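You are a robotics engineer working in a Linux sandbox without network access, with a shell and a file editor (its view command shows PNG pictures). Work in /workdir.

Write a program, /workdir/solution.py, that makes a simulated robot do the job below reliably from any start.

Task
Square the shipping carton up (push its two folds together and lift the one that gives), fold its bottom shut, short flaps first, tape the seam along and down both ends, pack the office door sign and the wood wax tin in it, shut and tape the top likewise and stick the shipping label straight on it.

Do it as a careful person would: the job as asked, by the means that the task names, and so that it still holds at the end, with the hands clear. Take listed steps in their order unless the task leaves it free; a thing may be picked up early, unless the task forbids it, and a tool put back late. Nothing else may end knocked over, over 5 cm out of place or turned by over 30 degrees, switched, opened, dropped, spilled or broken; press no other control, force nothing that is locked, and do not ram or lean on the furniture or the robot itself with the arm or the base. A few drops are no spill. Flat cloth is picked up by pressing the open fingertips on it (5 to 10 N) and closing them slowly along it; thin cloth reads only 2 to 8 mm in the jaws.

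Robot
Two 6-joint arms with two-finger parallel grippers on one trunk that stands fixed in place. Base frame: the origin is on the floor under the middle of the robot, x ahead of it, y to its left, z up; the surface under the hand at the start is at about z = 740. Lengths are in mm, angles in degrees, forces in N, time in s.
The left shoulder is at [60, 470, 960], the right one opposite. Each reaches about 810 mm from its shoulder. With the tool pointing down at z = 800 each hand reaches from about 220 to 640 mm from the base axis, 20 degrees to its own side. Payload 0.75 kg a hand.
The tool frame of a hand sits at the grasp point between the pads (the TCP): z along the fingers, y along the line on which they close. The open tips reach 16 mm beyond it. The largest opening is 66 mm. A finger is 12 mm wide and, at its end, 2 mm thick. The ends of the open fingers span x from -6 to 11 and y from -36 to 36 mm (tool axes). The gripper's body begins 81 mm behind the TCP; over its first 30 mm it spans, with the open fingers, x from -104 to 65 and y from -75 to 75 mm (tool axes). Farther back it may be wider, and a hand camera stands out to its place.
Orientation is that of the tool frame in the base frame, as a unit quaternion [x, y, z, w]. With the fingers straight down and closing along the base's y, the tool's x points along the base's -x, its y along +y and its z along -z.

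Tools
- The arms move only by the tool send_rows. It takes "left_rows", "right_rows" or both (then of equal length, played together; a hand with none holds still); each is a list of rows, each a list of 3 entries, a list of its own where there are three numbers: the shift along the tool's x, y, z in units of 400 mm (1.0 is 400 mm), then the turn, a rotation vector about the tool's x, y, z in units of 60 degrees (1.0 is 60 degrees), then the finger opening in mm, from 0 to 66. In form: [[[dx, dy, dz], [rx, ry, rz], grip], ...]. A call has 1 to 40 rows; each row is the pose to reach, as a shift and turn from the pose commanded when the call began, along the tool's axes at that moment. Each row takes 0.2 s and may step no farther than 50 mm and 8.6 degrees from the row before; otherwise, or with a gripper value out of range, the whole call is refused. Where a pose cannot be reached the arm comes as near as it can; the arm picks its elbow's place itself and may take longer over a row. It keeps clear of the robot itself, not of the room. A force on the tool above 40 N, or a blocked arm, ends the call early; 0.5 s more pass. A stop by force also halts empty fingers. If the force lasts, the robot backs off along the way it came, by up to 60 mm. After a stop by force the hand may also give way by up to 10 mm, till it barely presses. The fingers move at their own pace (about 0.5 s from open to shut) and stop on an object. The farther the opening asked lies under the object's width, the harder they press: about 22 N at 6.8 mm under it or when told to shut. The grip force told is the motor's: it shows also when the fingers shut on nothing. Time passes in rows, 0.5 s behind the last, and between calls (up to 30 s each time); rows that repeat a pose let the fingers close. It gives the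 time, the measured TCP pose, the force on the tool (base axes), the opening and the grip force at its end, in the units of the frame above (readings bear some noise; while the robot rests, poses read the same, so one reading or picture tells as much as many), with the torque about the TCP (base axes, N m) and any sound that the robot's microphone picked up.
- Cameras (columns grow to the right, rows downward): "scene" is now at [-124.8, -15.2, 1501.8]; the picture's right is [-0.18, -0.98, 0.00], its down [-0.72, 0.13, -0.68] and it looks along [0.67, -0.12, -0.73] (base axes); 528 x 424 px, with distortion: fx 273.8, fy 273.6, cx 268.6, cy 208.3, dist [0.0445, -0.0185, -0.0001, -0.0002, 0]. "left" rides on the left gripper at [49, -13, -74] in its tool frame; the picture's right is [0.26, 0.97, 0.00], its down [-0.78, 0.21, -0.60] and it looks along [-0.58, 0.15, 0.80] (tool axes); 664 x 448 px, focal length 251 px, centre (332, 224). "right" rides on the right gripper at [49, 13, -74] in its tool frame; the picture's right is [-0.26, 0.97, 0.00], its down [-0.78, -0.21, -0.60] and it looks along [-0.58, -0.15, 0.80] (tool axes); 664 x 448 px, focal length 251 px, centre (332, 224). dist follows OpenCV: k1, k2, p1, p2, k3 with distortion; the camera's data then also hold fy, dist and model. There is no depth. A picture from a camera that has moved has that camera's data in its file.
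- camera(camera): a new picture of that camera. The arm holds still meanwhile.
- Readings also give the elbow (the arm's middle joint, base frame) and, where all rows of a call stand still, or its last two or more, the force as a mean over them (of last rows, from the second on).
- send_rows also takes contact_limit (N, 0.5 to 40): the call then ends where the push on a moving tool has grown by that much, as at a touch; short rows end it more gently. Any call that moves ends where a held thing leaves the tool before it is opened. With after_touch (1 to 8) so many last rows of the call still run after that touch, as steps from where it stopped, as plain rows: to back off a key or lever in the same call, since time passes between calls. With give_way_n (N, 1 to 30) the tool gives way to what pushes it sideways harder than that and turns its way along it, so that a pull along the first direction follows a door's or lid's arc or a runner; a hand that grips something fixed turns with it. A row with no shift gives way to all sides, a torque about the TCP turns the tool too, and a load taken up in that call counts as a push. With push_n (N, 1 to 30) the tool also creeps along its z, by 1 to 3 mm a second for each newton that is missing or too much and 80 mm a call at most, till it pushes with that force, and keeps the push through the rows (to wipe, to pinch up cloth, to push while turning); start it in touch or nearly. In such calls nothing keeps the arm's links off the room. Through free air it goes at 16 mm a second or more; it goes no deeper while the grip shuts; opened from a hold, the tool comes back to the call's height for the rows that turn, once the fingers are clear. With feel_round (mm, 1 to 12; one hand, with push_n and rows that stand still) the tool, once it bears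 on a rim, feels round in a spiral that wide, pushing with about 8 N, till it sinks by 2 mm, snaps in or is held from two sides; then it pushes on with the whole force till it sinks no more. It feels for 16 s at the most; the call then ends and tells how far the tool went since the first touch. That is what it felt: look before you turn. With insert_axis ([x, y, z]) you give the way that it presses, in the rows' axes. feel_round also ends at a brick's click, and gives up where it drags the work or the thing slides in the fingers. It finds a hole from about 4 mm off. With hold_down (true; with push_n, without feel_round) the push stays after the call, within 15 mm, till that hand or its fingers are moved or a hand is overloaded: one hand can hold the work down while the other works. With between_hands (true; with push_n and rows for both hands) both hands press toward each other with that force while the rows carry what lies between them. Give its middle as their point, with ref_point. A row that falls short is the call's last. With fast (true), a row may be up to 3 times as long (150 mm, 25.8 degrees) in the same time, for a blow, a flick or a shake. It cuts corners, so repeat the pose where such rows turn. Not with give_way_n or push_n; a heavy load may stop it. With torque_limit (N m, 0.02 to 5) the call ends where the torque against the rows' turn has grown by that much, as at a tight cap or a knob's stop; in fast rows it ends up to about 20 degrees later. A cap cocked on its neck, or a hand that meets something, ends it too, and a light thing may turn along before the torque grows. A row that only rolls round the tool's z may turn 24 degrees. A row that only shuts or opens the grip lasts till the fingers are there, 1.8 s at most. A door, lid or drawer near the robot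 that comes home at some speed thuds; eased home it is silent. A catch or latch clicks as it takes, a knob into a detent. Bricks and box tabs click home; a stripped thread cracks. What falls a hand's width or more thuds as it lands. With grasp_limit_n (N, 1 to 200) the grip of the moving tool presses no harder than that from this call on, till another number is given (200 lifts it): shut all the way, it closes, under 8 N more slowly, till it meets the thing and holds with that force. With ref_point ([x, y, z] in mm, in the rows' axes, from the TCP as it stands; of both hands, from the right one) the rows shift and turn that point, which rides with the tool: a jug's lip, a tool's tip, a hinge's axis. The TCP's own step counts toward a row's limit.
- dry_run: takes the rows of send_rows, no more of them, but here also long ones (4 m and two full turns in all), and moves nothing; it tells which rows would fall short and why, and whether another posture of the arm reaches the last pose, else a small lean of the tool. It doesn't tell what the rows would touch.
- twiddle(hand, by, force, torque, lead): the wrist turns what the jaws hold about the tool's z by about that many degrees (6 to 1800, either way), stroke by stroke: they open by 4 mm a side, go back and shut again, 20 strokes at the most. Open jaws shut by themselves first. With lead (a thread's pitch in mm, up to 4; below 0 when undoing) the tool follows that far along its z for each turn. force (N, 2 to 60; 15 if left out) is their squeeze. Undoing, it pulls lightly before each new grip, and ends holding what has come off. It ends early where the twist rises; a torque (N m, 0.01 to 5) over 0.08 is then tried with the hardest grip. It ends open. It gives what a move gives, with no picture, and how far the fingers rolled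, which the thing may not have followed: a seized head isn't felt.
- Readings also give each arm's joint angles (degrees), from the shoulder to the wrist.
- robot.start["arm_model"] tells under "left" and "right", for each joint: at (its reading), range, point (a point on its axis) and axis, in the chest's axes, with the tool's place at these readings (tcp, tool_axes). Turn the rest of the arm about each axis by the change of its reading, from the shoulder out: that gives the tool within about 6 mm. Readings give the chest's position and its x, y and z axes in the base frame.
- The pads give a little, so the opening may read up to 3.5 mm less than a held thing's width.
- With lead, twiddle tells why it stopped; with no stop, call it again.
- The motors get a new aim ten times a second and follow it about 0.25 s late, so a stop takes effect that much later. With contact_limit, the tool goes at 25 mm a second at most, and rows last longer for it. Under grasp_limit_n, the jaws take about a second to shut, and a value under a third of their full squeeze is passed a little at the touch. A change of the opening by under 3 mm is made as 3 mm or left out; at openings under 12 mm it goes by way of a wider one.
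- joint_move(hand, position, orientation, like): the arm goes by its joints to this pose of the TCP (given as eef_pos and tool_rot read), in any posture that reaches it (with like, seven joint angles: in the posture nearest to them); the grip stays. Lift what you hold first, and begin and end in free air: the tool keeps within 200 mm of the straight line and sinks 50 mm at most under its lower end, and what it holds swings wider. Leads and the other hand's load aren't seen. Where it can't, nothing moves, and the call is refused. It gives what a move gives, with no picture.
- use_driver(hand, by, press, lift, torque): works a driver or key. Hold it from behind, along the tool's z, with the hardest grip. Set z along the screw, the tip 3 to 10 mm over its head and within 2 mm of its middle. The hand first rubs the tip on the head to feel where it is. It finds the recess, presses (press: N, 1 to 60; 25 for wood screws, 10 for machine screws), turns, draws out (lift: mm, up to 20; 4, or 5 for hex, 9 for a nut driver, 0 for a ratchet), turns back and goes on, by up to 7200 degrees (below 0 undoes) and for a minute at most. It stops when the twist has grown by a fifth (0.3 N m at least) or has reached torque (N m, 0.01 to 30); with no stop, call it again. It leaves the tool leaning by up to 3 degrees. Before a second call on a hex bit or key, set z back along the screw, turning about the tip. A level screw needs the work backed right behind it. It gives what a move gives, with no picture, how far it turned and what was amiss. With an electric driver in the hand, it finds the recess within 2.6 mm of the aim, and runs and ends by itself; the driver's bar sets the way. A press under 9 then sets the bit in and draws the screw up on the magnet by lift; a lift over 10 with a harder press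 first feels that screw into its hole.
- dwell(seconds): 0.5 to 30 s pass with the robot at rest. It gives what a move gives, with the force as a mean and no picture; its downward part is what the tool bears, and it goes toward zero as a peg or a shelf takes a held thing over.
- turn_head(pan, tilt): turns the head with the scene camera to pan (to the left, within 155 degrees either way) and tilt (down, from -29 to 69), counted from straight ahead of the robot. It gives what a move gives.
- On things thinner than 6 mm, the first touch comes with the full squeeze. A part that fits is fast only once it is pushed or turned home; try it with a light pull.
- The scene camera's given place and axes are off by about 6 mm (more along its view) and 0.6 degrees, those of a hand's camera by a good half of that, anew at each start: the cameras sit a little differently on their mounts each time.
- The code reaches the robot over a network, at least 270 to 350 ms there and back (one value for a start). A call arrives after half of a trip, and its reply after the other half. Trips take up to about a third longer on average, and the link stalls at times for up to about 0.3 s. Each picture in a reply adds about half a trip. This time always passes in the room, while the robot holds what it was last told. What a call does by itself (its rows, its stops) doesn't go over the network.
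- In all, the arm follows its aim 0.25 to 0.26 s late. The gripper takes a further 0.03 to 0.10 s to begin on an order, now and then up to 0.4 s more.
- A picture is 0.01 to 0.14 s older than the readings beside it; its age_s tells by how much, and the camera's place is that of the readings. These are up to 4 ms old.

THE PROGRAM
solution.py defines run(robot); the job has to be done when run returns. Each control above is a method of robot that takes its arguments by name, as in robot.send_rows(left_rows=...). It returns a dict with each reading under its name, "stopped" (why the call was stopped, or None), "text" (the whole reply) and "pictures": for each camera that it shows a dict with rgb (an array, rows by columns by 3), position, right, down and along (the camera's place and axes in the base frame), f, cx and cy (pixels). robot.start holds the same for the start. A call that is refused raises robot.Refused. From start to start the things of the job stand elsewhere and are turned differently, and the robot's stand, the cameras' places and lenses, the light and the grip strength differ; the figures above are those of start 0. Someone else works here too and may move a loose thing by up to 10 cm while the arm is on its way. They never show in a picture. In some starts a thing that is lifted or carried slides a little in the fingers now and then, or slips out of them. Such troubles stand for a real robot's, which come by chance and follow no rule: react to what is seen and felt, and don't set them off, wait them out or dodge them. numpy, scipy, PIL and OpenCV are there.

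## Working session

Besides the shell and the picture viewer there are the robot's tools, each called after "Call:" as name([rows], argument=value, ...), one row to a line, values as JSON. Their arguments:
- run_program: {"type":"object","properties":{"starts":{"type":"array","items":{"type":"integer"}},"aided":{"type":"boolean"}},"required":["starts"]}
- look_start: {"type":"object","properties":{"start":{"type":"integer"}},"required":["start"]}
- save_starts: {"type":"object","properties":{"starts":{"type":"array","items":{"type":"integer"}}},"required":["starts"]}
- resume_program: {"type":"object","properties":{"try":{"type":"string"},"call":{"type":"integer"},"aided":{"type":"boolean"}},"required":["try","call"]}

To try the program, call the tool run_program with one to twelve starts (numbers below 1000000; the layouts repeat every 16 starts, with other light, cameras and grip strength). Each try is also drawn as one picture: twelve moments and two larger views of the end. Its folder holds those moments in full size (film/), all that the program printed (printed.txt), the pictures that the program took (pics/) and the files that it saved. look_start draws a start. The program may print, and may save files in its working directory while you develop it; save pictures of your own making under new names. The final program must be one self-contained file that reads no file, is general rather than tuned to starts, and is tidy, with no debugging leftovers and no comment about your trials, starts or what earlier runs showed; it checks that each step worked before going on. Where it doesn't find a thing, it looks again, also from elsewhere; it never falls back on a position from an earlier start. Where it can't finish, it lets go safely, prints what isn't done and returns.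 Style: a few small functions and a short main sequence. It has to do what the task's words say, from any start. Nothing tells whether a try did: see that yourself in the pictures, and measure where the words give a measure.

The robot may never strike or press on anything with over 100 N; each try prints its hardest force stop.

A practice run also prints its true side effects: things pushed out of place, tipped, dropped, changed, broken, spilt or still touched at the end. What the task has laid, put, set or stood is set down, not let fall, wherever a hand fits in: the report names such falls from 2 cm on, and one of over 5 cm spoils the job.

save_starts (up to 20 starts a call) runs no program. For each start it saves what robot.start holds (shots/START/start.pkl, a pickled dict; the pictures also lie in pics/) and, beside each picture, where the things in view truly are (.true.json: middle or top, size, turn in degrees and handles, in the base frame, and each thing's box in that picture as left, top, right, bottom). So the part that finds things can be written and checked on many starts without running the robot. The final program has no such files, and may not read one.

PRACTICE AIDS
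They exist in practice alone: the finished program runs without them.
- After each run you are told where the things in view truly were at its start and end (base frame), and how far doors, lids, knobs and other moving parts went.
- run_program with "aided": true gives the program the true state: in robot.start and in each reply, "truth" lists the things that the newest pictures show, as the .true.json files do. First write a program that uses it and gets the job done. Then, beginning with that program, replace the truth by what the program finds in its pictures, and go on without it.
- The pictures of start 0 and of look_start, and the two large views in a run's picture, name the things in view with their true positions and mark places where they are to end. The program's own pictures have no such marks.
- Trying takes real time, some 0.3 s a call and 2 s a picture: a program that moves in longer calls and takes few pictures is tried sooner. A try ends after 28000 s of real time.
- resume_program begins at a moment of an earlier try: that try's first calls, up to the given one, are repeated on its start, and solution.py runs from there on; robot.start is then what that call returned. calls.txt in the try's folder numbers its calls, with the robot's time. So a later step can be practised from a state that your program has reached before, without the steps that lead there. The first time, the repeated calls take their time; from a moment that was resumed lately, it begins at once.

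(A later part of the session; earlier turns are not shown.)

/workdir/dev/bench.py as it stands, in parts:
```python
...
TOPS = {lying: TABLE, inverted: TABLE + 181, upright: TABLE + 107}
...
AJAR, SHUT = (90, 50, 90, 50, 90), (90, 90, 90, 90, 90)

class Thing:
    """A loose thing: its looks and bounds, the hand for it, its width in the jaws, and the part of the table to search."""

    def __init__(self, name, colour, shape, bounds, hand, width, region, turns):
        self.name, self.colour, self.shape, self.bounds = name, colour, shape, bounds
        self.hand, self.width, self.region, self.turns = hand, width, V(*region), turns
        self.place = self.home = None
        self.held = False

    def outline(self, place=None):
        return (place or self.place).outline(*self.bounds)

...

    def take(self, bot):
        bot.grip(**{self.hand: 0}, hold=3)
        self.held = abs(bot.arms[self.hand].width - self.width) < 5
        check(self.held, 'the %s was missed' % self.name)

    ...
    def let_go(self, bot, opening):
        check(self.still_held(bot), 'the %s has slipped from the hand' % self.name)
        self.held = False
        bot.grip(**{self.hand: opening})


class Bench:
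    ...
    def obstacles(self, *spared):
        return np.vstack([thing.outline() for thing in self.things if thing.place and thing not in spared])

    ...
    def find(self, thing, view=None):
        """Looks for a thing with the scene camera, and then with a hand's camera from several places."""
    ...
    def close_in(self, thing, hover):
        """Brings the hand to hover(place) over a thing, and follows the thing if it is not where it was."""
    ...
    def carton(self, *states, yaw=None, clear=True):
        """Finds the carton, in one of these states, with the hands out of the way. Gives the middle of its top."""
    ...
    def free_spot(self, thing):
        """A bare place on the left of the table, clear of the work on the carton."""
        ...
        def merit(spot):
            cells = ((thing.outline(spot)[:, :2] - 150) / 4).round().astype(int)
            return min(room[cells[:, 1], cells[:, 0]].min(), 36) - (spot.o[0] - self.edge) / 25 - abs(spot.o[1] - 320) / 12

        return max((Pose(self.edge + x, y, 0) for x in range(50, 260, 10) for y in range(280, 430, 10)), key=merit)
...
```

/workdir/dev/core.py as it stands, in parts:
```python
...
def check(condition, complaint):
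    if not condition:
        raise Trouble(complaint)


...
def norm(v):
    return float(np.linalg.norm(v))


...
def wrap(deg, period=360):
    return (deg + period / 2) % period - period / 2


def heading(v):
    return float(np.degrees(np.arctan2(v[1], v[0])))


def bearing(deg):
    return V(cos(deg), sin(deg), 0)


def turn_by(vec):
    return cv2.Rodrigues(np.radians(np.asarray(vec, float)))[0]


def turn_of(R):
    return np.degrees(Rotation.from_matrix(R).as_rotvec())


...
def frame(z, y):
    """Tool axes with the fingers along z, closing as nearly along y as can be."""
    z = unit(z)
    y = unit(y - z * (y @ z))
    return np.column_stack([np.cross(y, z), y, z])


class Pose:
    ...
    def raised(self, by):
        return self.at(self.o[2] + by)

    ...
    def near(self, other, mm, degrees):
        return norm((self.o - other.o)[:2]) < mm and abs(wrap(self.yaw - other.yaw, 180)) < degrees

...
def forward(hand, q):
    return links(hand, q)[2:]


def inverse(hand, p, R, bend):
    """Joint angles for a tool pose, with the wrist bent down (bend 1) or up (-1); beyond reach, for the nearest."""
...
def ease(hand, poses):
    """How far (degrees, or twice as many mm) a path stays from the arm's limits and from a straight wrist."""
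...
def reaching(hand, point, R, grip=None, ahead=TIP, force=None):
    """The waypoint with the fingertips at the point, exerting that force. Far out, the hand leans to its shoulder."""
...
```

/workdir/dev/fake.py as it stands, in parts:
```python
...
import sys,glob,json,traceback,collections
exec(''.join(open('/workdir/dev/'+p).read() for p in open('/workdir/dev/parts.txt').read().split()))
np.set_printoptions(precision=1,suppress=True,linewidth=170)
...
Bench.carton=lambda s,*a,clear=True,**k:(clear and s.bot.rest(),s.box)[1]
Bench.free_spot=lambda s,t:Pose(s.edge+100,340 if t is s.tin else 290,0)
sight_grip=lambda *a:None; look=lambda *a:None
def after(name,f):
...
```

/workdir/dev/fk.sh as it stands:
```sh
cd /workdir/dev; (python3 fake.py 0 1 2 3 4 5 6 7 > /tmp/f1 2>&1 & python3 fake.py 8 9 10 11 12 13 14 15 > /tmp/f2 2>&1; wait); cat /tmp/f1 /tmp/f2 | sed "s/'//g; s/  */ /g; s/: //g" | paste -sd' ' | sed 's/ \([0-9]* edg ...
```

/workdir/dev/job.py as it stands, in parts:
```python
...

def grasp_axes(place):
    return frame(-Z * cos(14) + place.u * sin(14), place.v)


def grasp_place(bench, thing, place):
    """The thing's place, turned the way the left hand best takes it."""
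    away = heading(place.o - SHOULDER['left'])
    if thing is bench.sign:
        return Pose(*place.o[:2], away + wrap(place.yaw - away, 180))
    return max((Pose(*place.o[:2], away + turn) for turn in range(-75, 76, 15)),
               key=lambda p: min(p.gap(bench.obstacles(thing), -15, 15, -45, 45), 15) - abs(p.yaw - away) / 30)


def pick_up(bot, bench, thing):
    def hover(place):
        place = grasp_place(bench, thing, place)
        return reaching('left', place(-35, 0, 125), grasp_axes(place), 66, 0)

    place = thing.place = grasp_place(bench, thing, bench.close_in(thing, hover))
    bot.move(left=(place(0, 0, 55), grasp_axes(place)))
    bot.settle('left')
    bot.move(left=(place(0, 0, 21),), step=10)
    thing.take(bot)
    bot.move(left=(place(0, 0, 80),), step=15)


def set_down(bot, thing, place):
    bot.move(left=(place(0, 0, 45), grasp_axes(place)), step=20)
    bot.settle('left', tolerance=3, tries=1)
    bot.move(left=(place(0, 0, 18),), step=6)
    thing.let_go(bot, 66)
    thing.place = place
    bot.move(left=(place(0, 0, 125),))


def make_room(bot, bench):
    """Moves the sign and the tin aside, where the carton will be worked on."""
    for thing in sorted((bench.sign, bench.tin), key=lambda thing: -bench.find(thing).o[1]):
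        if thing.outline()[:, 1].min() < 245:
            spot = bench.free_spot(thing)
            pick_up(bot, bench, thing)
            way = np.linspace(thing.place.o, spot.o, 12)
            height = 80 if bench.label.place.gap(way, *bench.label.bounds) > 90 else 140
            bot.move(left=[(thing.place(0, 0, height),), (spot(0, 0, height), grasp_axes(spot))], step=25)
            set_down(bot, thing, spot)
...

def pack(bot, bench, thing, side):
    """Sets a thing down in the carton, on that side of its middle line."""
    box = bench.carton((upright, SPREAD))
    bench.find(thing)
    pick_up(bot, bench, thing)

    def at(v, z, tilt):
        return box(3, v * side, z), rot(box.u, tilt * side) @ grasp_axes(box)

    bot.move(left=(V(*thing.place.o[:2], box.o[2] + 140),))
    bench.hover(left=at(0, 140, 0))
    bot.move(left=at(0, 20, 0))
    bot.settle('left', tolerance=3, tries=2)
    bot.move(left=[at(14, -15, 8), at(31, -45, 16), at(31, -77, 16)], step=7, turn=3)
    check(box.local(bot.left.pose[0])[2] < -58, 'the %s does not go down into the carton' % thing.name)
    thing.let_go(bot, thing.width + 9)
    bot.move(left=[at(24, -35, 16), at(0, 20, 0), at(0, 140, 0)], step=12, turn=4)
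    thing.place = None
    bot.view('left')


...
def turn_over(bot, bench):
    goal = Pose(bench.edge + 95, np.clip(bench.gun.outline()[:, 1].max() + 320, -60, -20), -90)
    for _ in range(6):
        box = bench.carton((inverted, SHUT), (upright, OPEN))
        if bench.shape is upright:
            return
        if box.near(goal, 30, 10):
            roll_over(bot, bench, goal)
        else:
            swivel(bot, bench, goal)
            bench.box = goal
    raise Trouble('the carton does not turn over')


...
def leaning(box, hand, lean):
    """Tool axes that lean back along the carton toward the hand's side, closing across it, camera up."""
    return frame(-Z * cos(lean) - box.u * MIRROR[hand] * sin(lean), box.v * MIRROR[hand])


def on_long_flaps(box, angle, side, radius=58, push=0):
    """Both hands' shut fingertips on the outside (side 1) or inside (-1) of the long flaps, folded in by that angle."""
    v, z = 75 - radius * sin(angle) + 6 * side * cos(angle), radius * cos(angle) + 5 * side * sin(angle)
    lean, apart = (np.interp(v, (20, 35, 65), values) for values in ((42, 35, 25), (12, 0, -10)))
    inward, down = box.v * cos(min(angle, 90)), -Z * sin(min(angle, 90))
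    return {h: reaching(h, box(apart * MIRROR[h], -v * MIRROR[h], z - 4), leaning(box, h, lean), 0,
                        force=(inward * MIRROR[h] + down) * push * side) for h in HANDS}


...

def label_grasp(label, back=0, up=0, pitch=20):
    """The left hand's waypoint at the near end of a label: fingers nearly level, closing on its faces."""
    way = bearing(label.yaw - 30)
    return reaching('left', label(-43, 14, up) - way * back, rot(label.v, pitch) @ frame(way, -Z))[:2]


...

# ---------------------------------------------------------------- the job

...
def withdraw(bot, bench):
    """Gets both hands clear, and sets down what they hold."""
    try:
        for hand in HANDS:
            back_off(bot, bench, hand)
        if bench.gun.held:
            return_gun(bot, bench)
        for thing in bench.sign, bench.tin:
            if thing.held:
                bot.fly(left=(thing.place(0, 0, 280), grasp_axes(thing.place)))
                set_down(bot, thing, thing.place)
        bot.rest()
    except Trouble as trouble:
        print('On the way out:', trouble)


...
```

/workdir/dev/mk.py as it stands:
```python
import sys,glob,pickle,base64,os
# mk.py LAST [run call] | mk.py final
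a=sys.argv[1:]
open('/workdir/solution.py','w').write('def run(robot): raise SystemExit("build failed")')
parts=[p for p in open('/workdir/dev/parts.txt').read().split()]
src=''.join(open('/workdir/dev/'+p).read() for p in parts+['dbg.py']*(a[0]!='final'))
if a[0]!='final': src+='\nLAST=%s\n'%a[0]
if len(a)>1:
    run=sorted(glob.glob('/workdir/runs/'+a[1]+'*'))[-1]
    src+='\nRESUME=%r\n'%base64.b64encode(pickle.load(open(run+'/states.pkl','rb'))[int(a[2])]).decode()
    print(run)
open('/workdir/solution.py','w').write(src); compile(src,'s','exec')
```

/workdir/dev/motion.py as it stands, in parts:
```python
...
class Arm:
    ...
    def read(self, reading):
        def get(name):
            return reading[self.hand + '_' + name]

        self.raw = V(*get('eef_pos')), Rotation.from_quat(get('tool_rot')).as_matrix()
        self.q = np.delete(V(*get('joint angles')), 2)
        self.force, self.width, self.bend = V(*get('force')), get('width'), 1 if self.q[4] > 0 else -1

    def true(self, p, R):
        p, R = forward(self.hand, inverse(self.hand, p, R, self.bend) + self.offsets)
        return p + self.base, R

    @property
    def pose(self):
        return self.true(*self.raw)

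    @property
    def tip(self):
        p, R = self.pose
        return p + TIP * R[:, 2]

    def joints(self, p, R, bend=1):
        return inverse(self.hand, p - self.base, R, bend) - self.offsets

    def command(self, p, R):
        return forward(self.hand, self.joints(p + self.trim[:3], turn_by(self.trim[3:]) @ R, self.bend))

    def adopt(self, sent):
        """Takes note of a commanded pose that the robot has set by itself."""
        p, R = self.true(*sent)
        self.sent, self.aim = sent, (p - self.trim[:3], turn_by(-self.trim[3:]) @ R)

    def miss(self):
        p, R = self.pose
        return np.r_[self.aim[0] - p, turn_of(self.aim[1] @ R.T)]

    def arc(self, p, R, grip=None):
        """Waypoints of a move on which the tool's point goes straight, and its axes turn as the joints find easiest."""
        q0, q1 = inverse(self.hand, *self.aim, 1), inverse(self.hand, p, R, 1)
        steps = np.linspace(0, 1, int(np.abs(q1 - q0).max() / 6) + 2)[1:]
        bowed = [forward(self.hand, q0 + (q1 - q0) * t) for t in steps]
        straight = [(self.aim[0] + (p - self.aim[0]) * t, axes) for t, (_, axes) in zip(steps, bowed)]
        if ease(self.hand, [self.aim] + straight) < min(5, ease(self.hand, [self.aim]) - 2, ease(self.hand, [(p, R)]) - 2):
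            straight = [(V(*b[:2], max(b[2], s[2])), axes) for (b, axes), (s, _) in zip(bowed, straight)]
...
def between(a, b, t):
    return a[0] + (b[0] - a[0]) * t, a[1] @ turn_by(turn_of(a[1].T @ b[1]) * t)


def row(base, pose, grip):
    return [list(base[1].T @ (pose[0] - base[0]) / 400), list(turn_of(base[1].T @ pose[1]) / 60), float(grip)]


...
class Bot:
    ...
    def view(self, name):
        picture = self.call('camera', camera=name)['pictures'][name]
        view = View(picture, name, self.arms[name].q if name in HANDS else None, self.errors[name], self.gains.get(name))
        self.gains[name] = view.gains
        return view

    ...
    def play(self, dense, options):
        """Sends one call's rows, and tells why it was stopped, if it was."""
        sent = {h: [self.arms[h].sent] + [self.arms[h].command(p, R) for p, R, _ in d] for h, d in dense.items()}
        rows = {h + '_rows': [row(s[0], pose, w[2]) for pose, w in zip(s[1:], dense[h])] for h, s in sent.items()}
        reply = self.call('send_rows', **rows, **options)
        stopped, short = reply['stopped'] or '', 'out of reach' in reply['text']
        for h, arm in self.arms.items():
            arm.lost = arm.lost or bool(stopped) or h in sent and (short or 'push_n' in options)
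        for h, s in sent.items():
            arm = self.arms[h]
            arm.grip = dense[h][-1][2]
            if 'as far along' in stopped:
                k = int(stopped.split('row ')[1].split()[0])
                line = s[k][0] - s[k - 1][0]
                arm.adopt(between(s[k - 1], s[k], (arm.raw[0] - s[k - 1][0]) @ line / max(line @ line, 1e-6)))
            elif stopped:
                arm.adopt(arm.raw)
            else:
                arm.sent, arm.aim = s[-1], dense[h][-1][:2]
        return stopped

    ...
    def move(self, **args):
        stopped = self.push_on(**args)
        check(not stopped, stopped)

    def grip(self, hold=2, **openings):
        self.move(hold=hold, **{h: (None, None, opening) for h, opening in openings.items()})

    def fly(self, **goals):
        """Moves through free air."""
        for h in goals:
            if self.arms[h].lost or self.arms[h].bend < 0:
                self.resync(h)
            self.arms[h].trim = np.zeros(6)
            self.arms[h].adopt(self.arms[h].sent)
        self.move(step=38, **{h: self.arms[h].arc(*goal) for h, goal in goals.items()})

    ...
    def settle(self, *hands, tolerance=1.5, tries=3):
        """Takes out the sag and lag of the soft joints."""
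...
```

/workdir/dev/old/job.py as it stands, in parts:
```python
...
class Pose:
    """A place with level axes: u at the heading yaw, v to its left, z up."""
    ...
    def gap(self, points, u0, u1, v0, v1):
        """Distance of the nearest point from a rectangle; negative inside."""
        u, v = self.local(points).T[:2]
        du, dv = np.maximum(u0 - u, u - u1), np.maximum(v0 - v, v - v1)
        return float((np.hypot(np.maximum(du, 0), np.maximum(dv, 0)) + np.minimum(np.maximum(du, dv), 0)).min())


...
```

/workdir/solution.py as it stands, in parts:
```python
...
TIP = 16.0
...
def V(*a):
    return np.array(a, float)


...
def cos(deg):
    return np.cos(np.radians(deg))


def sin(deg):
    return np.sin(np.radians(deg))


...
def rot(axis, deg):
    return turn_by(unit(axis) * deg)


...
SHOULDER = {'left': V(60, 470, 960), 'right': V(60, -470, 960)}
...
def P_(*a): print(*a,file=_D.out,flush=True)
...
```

```bash
cd /workdir/dev; python3 - <<'EOF'
def sub(f,*pairs):
    s=open(f).read()
    for a,b in zip(pairs[::2],pairs[1::2]):
        assert s.count(a)==1,(f,a,s.count(a)); s=s.replace(a,b)
    open(f,'w').write(s)
open('/workdir/dev/sub.py','w').write('''def sub(f,*pairs):
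    f='/workdir/dev/'+f; s=open(f).read()
    for a,b in zip(pairs[::2],pairs[1::2]):
        assert s.count(a)==1,(f,a,s.count(a)); s=s.replace(a,b)
    open(f,'w').write(s)
def cut(f,a,b,new):
    f='/workdir/dev/'+f; s=open(f).read(); assert s.count(a)==1,(a,s.count(a)); i=s.index(a); j=s.index(b,i+1) if b else len(s)
    open(f,'w').write(s[:i]+new+s[j:])
''')
EOF
python3 - <<'EOF'
import sys; sys.path.insert(0,'/workdir/dev')
from sub import *
cut('motion.py','    def true(self, p, R):','    def miss(self):','''    @property
    def pose(self):
        p, R = forward(self.hand, self.q + self.offsets)
        return p + self.base, R

    @property
    def tip(self):
        p, R = self.pose
        return p + TIP * R[:, 2]

    def shifted(self, p, R, sign):
        """The pose with the joint offsets added or taken off. The wrist's fades out where its way is uncertain."""
        q = inverse(self.hand, p, R, 1 if self.q[4] > 0 else -1)
        return forward(self.hand, q + sign * self.offsets * V(1, 1, 1, 1, min(1, abs(q[4]) / 15), 1))

    def command(self, p, R):
        return self.shifted(p + self.trim[:3] - self.base, turn_by(self.trim[3:]) @ R, -1)

    def adopt(self, sent):
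        """Takes note of a commanded pose that the robot has set by itself."""
        p, R = self.shifted(*sent, 1)
        self.sent, self.aim = sent, (p + self.base - self.trim[:3], turn_by(-self.trim[3:]) @ R)

''')
sub('motion.py',"self.force, self.width, self.bend = V(*get('force')), get('width'), 1 if self.q[4] > 0 else -1","self.force, self.width = V(*get('force')), get('width')",
"or self.arms[h].bend < 0:","or self.arms[h].q[4] < 0:",
"""def row(base, pose, grip):""","""def paced(start, poses):
    \"\"\"The start and the poses, none of them farther from the one before than a row may step.\"\"\"
    path = [start]
    for pose in poses:
        steps = max(norm(pose[0] - path[-1][0]) / 49, norm(turn_of(path[-1][1].T @ pose[1])) / 7.8)
        path.append(pose if steps < 1 else between(path[-1], pose, 1 / steps))
    return path


def row(base, pose, grip):""",
"sent = {h: [self.arms[h].sent] + [self.arms[h].command(p, R) for p, R, _ in d] for h, d in dense.items()}",
"sent = {h: paced(self.arms[h].sent, [self.arms[h].command(p, R) for p, R, _ in d]) for h, d in dense.items()}")
sub('bench.py',"        self.place = self.home = None\n","        self.place = self.home = self.axes = None\n",
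"""            return min(room[cells[:, 1], cells[:, 0]].min(), 36) - (spot.o[0] - self.edge) / 25 - abs(spot.o[1] - 320) / 12
""","""            return min(room[cells[:, 1], cells[:, 0]].min(), 36) + min(grasp_ease(spot), 10) - abs(spot.o[1] - 320) / 12 \\
                - (spot.o[0] - self.edge) / 25
""",
"""class Thing:""","""def grasp_axes(place):
    return frame(-Z * cos(14) + place.u * sin(14), place.v)


def grasp_ease(place):
    return ease('left', [(place(0, 0, 21), grasp_axes(place))])


class Thing:""",
"""    def take(self, bot):""","""    def carried(self, place, z):
        \"\"\"The hand's pose that holds it that far above a place.\"\"\"
        return reaching(self.hand, place(0, 0, 21 + z), rot(Z, place.yaw) @ self.axes, ahead=0)[:2]

    def take(self, bot):""")
cut('job.py','def grasp_axes(place):','def pack(','''def grasp_place(bench, thing, place):
    """The thing's place, turned the way the left hand best takes it."""
    away = heading(place.o - SHOULDER['left'])
    if thing is bench.sign:
        return Pose(*place.o[:2], away + wrap(place.yaw - away, 180))
    return max((Pose(*place.o[:2], away + turn) for turn in range(-75, 76, 15)), key=lambda p: min(grasp_ease(p), 10) / 2
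               + min(p.gap(bench.obstacles(thing), -15, 15, -45, 45), 15) - abs(p.yaw - away) / 30)


def pick_up(bot, bench, thing):
    def grasp(place, back, z):
        place = grasp_place(bench, thing, place)
        return reaching('left', place(-back, 0, z), grasp_axes(place), 66, 0)

    place = thing.place = grasp_place(bench, thing, bench.close_in(thing, lambda place: grasp(place, 35, 125)))
    thing.axes = rot(Z, -place.yaw) @ grasp(place, 0, 21)[1]
    bot.move(left=thing.carried(place, 34))
    bot.settle('left')
    bot.move(left=thing.carried(place, 0), step=10)
    thing.take(bot)
    bot.move(left=thing.carried(place, 60), step=15)


def set_down(bot, thing, place):
    bot.move(left=thing.carried(place, 24), step=20)
    bot.settle('left', tolerance=3, tries=1)
    bot.move(left=thing.carried(place, -3), step=6)
    thing.let_go(bot, 66)
    thing.place = place
    bot.move(left=thing.carried(place, 105))


def make_room(bot, bench):
    """Moves the sign and the tin aside, out of the room that the work on the carton takes."""
    for thing in sorted((bench.sign, bench.tin), key=lambda thing: -bench.find(thing).o[1]):
        if thing.outline()[:, 1].min() < 245:
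            spot = bench.free_spot(thing)
            pick_up(bot, bench, thing)
            way = np.linspace(thing.place.o, spot.o, 12)
            height = 60 if bench.label.place.gap(way, *bench.label.bounds) > 90 else 120
            bot.move(left=[thing.carried(thing.place, height), thing.carried(spot, height)], step=25)
            set_down(bot, thing, spot)
            check(bench.find(thing).near(spot, 30, 91), 'the %s is not where it was put' % thing.name)


''')
sub('job.py',"rot(box.u, tilt * side) @ grasp_axes(box)","rot(box.u, tilt * side) @ rot(Z, box.yaw) @ thing.axes",
"    bot.move(left=(V(*thing.place.o[:2], box.o[2] + 140),))\n","    bot.move(left=thing.carried(thing.place, 225))\n",
"bot.fly(left=(thing.place(0, 0, 280), grasp_axes(thing.place)))","bot.fly(left=thing.carried(thing.place, 260))",
"    goal = Pose(bench.edge + 95, np.clip(bench.gun.outline()[:, 1].max() + 320, -60, -20), -90)\n",
"    x = max(320, bench.edge + 70)\n    goal = Pose(x, max(.7 * x - 275, bench.gun.outline()[:, 1].max() + 320), -90, TOPS[inverted])\n",
"""    lean, apart = (np.interp(v, (20, 35, 65), values) for values in ((42, 35, 25), (12, 0, -10)))
""","""    lean, apart = np.interp(v, (20, 35, 65), (42, 35, 25)) + max(z - 55, 0) / 4, np.interp(v, (20, 35, 65), (12, 0, -10))
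""")
cut('job.py','def label_grasp(','# ---------------------------------------------------------------- the job','''def label_grasp(label, style, back=0, up=0, pitch=20):
    """The left hand's pose at a label's near end: the fingers nearly level, askew by the style's angle, either way up."""
    askew, flip = style
    way = bearing(label.yaw + askew)
    return reaching('left', label(-43, -.47 * askew, up) - way * back, rot(label.v, pitch) @ frame(way, Z * flip))[:2]


def take_label(bot, bench, spot):
    label = bench.find(bench.label).raised(75)

    def merit(style):
        poses = [label_grasp(place, style, *how) for place in (label, spot) for how in ((45, 90), (40, 0), (0, 0))]
        return min(ease('left', poses), 12) - abs(style[0]) / 10

    style = max(((askew, flip) for askew in range(-45, 46, 15) for flip in (-1, 1)), key=merit)
    P_(style, merit(style))
    bot.fly(left=(*label_grasp(label, style, 45, 90), 30))
    bot.move(left=label_grasp(label, style, 40))
    bot.settle('left')
    bot.view('left')
    bot.move(left=label_grasp(label, style), step=8)
    bot.settle('left', tries=2)
    bot.grip(left=0, hold=3)
    bench.label.held = True
    bot.move(left=[label_grasp(label, style, back, up) for back, up in ((0, 15), (5, 40), (30, 90), (30, 150))], step=6)
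    bot.view('left'); bot.view('scene')
    return style


def stick_label(bot, bench):
    """Lays the label's far end on the carton, presses it on, lets go of the near end and presses that on too."""
    box = bench.carton((upright, SHUT))
    spot = Pose(*box(-8, 32)[:2], box.yaw, box.o[2])
    style = take_label(bot, bench, spot)

    def held(up, pitch, back=0):
        sag = 100 - np.sqrt(100 ** 2 - min(up, 60) ** 2)
        return label_grasp(Pose(*spot(sag)[:2], spot.yaw, spot.o[2]), style, back, up, pitch)

    def tap(u):
        R = leaning(box, 'right', 10)
        bot.move(right=reaching('right', spot(u, 0, 22), R))
        bot.move(right=reaching('right', spot(u), R, force=-Z * 7), step=6, hold=1)
        bot.move(right=reaching('right', spot(u, 0, 22), R), step=10)

    bench.hover(left=held(130, 15))
    bot.move(left=held(75, 15))
    bot.settle('left')
    bot.view('scene'); bot.view('left')
    bot.move(left=[held(45, 15), held(25, 20), held(5, 26)], step=6)
    bot.view('scene'); bot.view('left')
    bot.fly(right=reaching('right', spot(45, 0, 80), leaning(box, 'right', 10), 0))
    for u in (45, 15, -15):
        tap(u)
    bot.grip(left=12)
    bench.label.held = False
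    bot.move(left=[held(8, 26, 30), held(70, 26, 80)], step=8)
    tap(-45)
    bot.move(right=(bot.right.aim[0] + Z * 80,))
    bench.carton((upright, SHUT))


''')
sub('fake.py',"sight_grip=lambda","P_=lambda *a:print('  ',*a); sight_grip=lambda","Pose(s.edge+100,340 if t is s.tin else 290,0)","Pose(400 if t is s.sign else 300,340 if t is s.tin else 290,0)")
EOF
sh fk.sh | sed 's/drag[^]]*] -> //; s/\([0-9]\.[0-9]\)[0-9]*/\1/g'
```

```text
0 edge 236.0  [320. -30. -90.] -77 23  (0, -1) 8.6  894s set_down:l=3(straight@757)
1 edge 244.0  [350. -20. -95.] -43 24  (0, -1) 12.0  884s set_down:l=3(straight@757)
2 edge 226.0  [ 340. -200. -100.] -44 -0  (0, -1) 12.0  900s set_down:l=3(straight@757)
3 edge 274.0  [ 410. -160. -105.] -27 19  (0, -1) 12.0  896s pick_up:l=4(q1+@761) set_down:l=3(straight@758)
4 edge 236.0  [320. -50. -90.] -46 21  (0, -1) 12.0  886s set_down:l=3(straight@757)
5 edge 272.0  [370. -60. -80.] -50 34  (0, -1) 12.0  896s set_down:l=3(straight@757)
6 edge 320.0  [ 400. -180. -90.] -118 34  (15, -1) 10.5  894s pick_up:l=4(q1+@760) set_down:l=3(straight@757) shut_long_flaps:l=0(q5-@1013) swivel:r=2(reach@996)
7 edge 234.0  [340. -70. -85.] -46 23  (0, -1) 12.0  885s set_down:l=3(straight@757)
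8 edge 288.0  [380. -80. -95.] -44 23  (15, -1) 10.5  886s set_down:l=3(straight@757) seal:r=1(straight@897) shut_long_flaps:l=4(q5-@1013) take_gun:r=-5(straight@808) lay_tape:r=3(q5-@1044) return_gun:r=-4(straight@867)
9 edge 226.0  [ 330. -100. -95.] -37 11  (0, -1) 12.0  886s set_down:l=3(straight@757) take_gun:r=2(straight@822)
10 edge 298.0  [ 420. -180. -100.] -103 27  (15, -1) 10.5  893s set_down:l=3(straight@758) shut_long_flaps:l=2(q5-@1013)
11 edge 230.0  [330. -20. -90.] -46 27  (0, -1) 12.0  862s 
12 edge 232.0  [320. -40. -90.] -43 16  (0, -1) 12.0  885s set_down:l=3(straight@758)
13 edge 328.0  [440. -60. -75.] -40 36  (0, -1) 12.0  900s set_down:l=3(straight@757) shut_long_flaps:l=-1(q5-@1013) take_gun:r=3(straight@763) swivel:r=0(reach@994)
14 edge 222.0  [ 310. -140. -90.] -52 13  (0, -1) 12.0  889s set_down:l=3(straight@758)
15 edge 224.0  [ 320. -100. -85.] -37 5  (0, -1) 12.0  884s set_down:l=3(straight@757)
```

```bash
cd /workdir; python3 dev/mk.py 5; cat > dev/s.sh <<'EOF'
# s.sh run [pattern]: summary lines of all starts of a run
for r in /workdir/runs/$1_*; do echo "## $(basename $r)"; grep -E "${2:-^===|TROUBLE|FAILED|STOP|MOVED|Error|CARTON}" $r/log.txt | sed 's/  */ /g' | cut -c1-${3:-170}; done
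EOF
cat > dev/p.sh <<'EOF'
# p.sh run_start from to: log lines between two call numbers
r=$(ls -d /workdir/runs/$1* | head -1); awk -v a=$2 -v b=$3 '/^#[0-9]/{n=substr($1,2)+0} n>=a&&n<=b' $r/log.txt | sed 's/  */ /g' | grep -v "${5:-pic }" | cut -c1-${4:-190}
EOF
```

```text
(no output)
```

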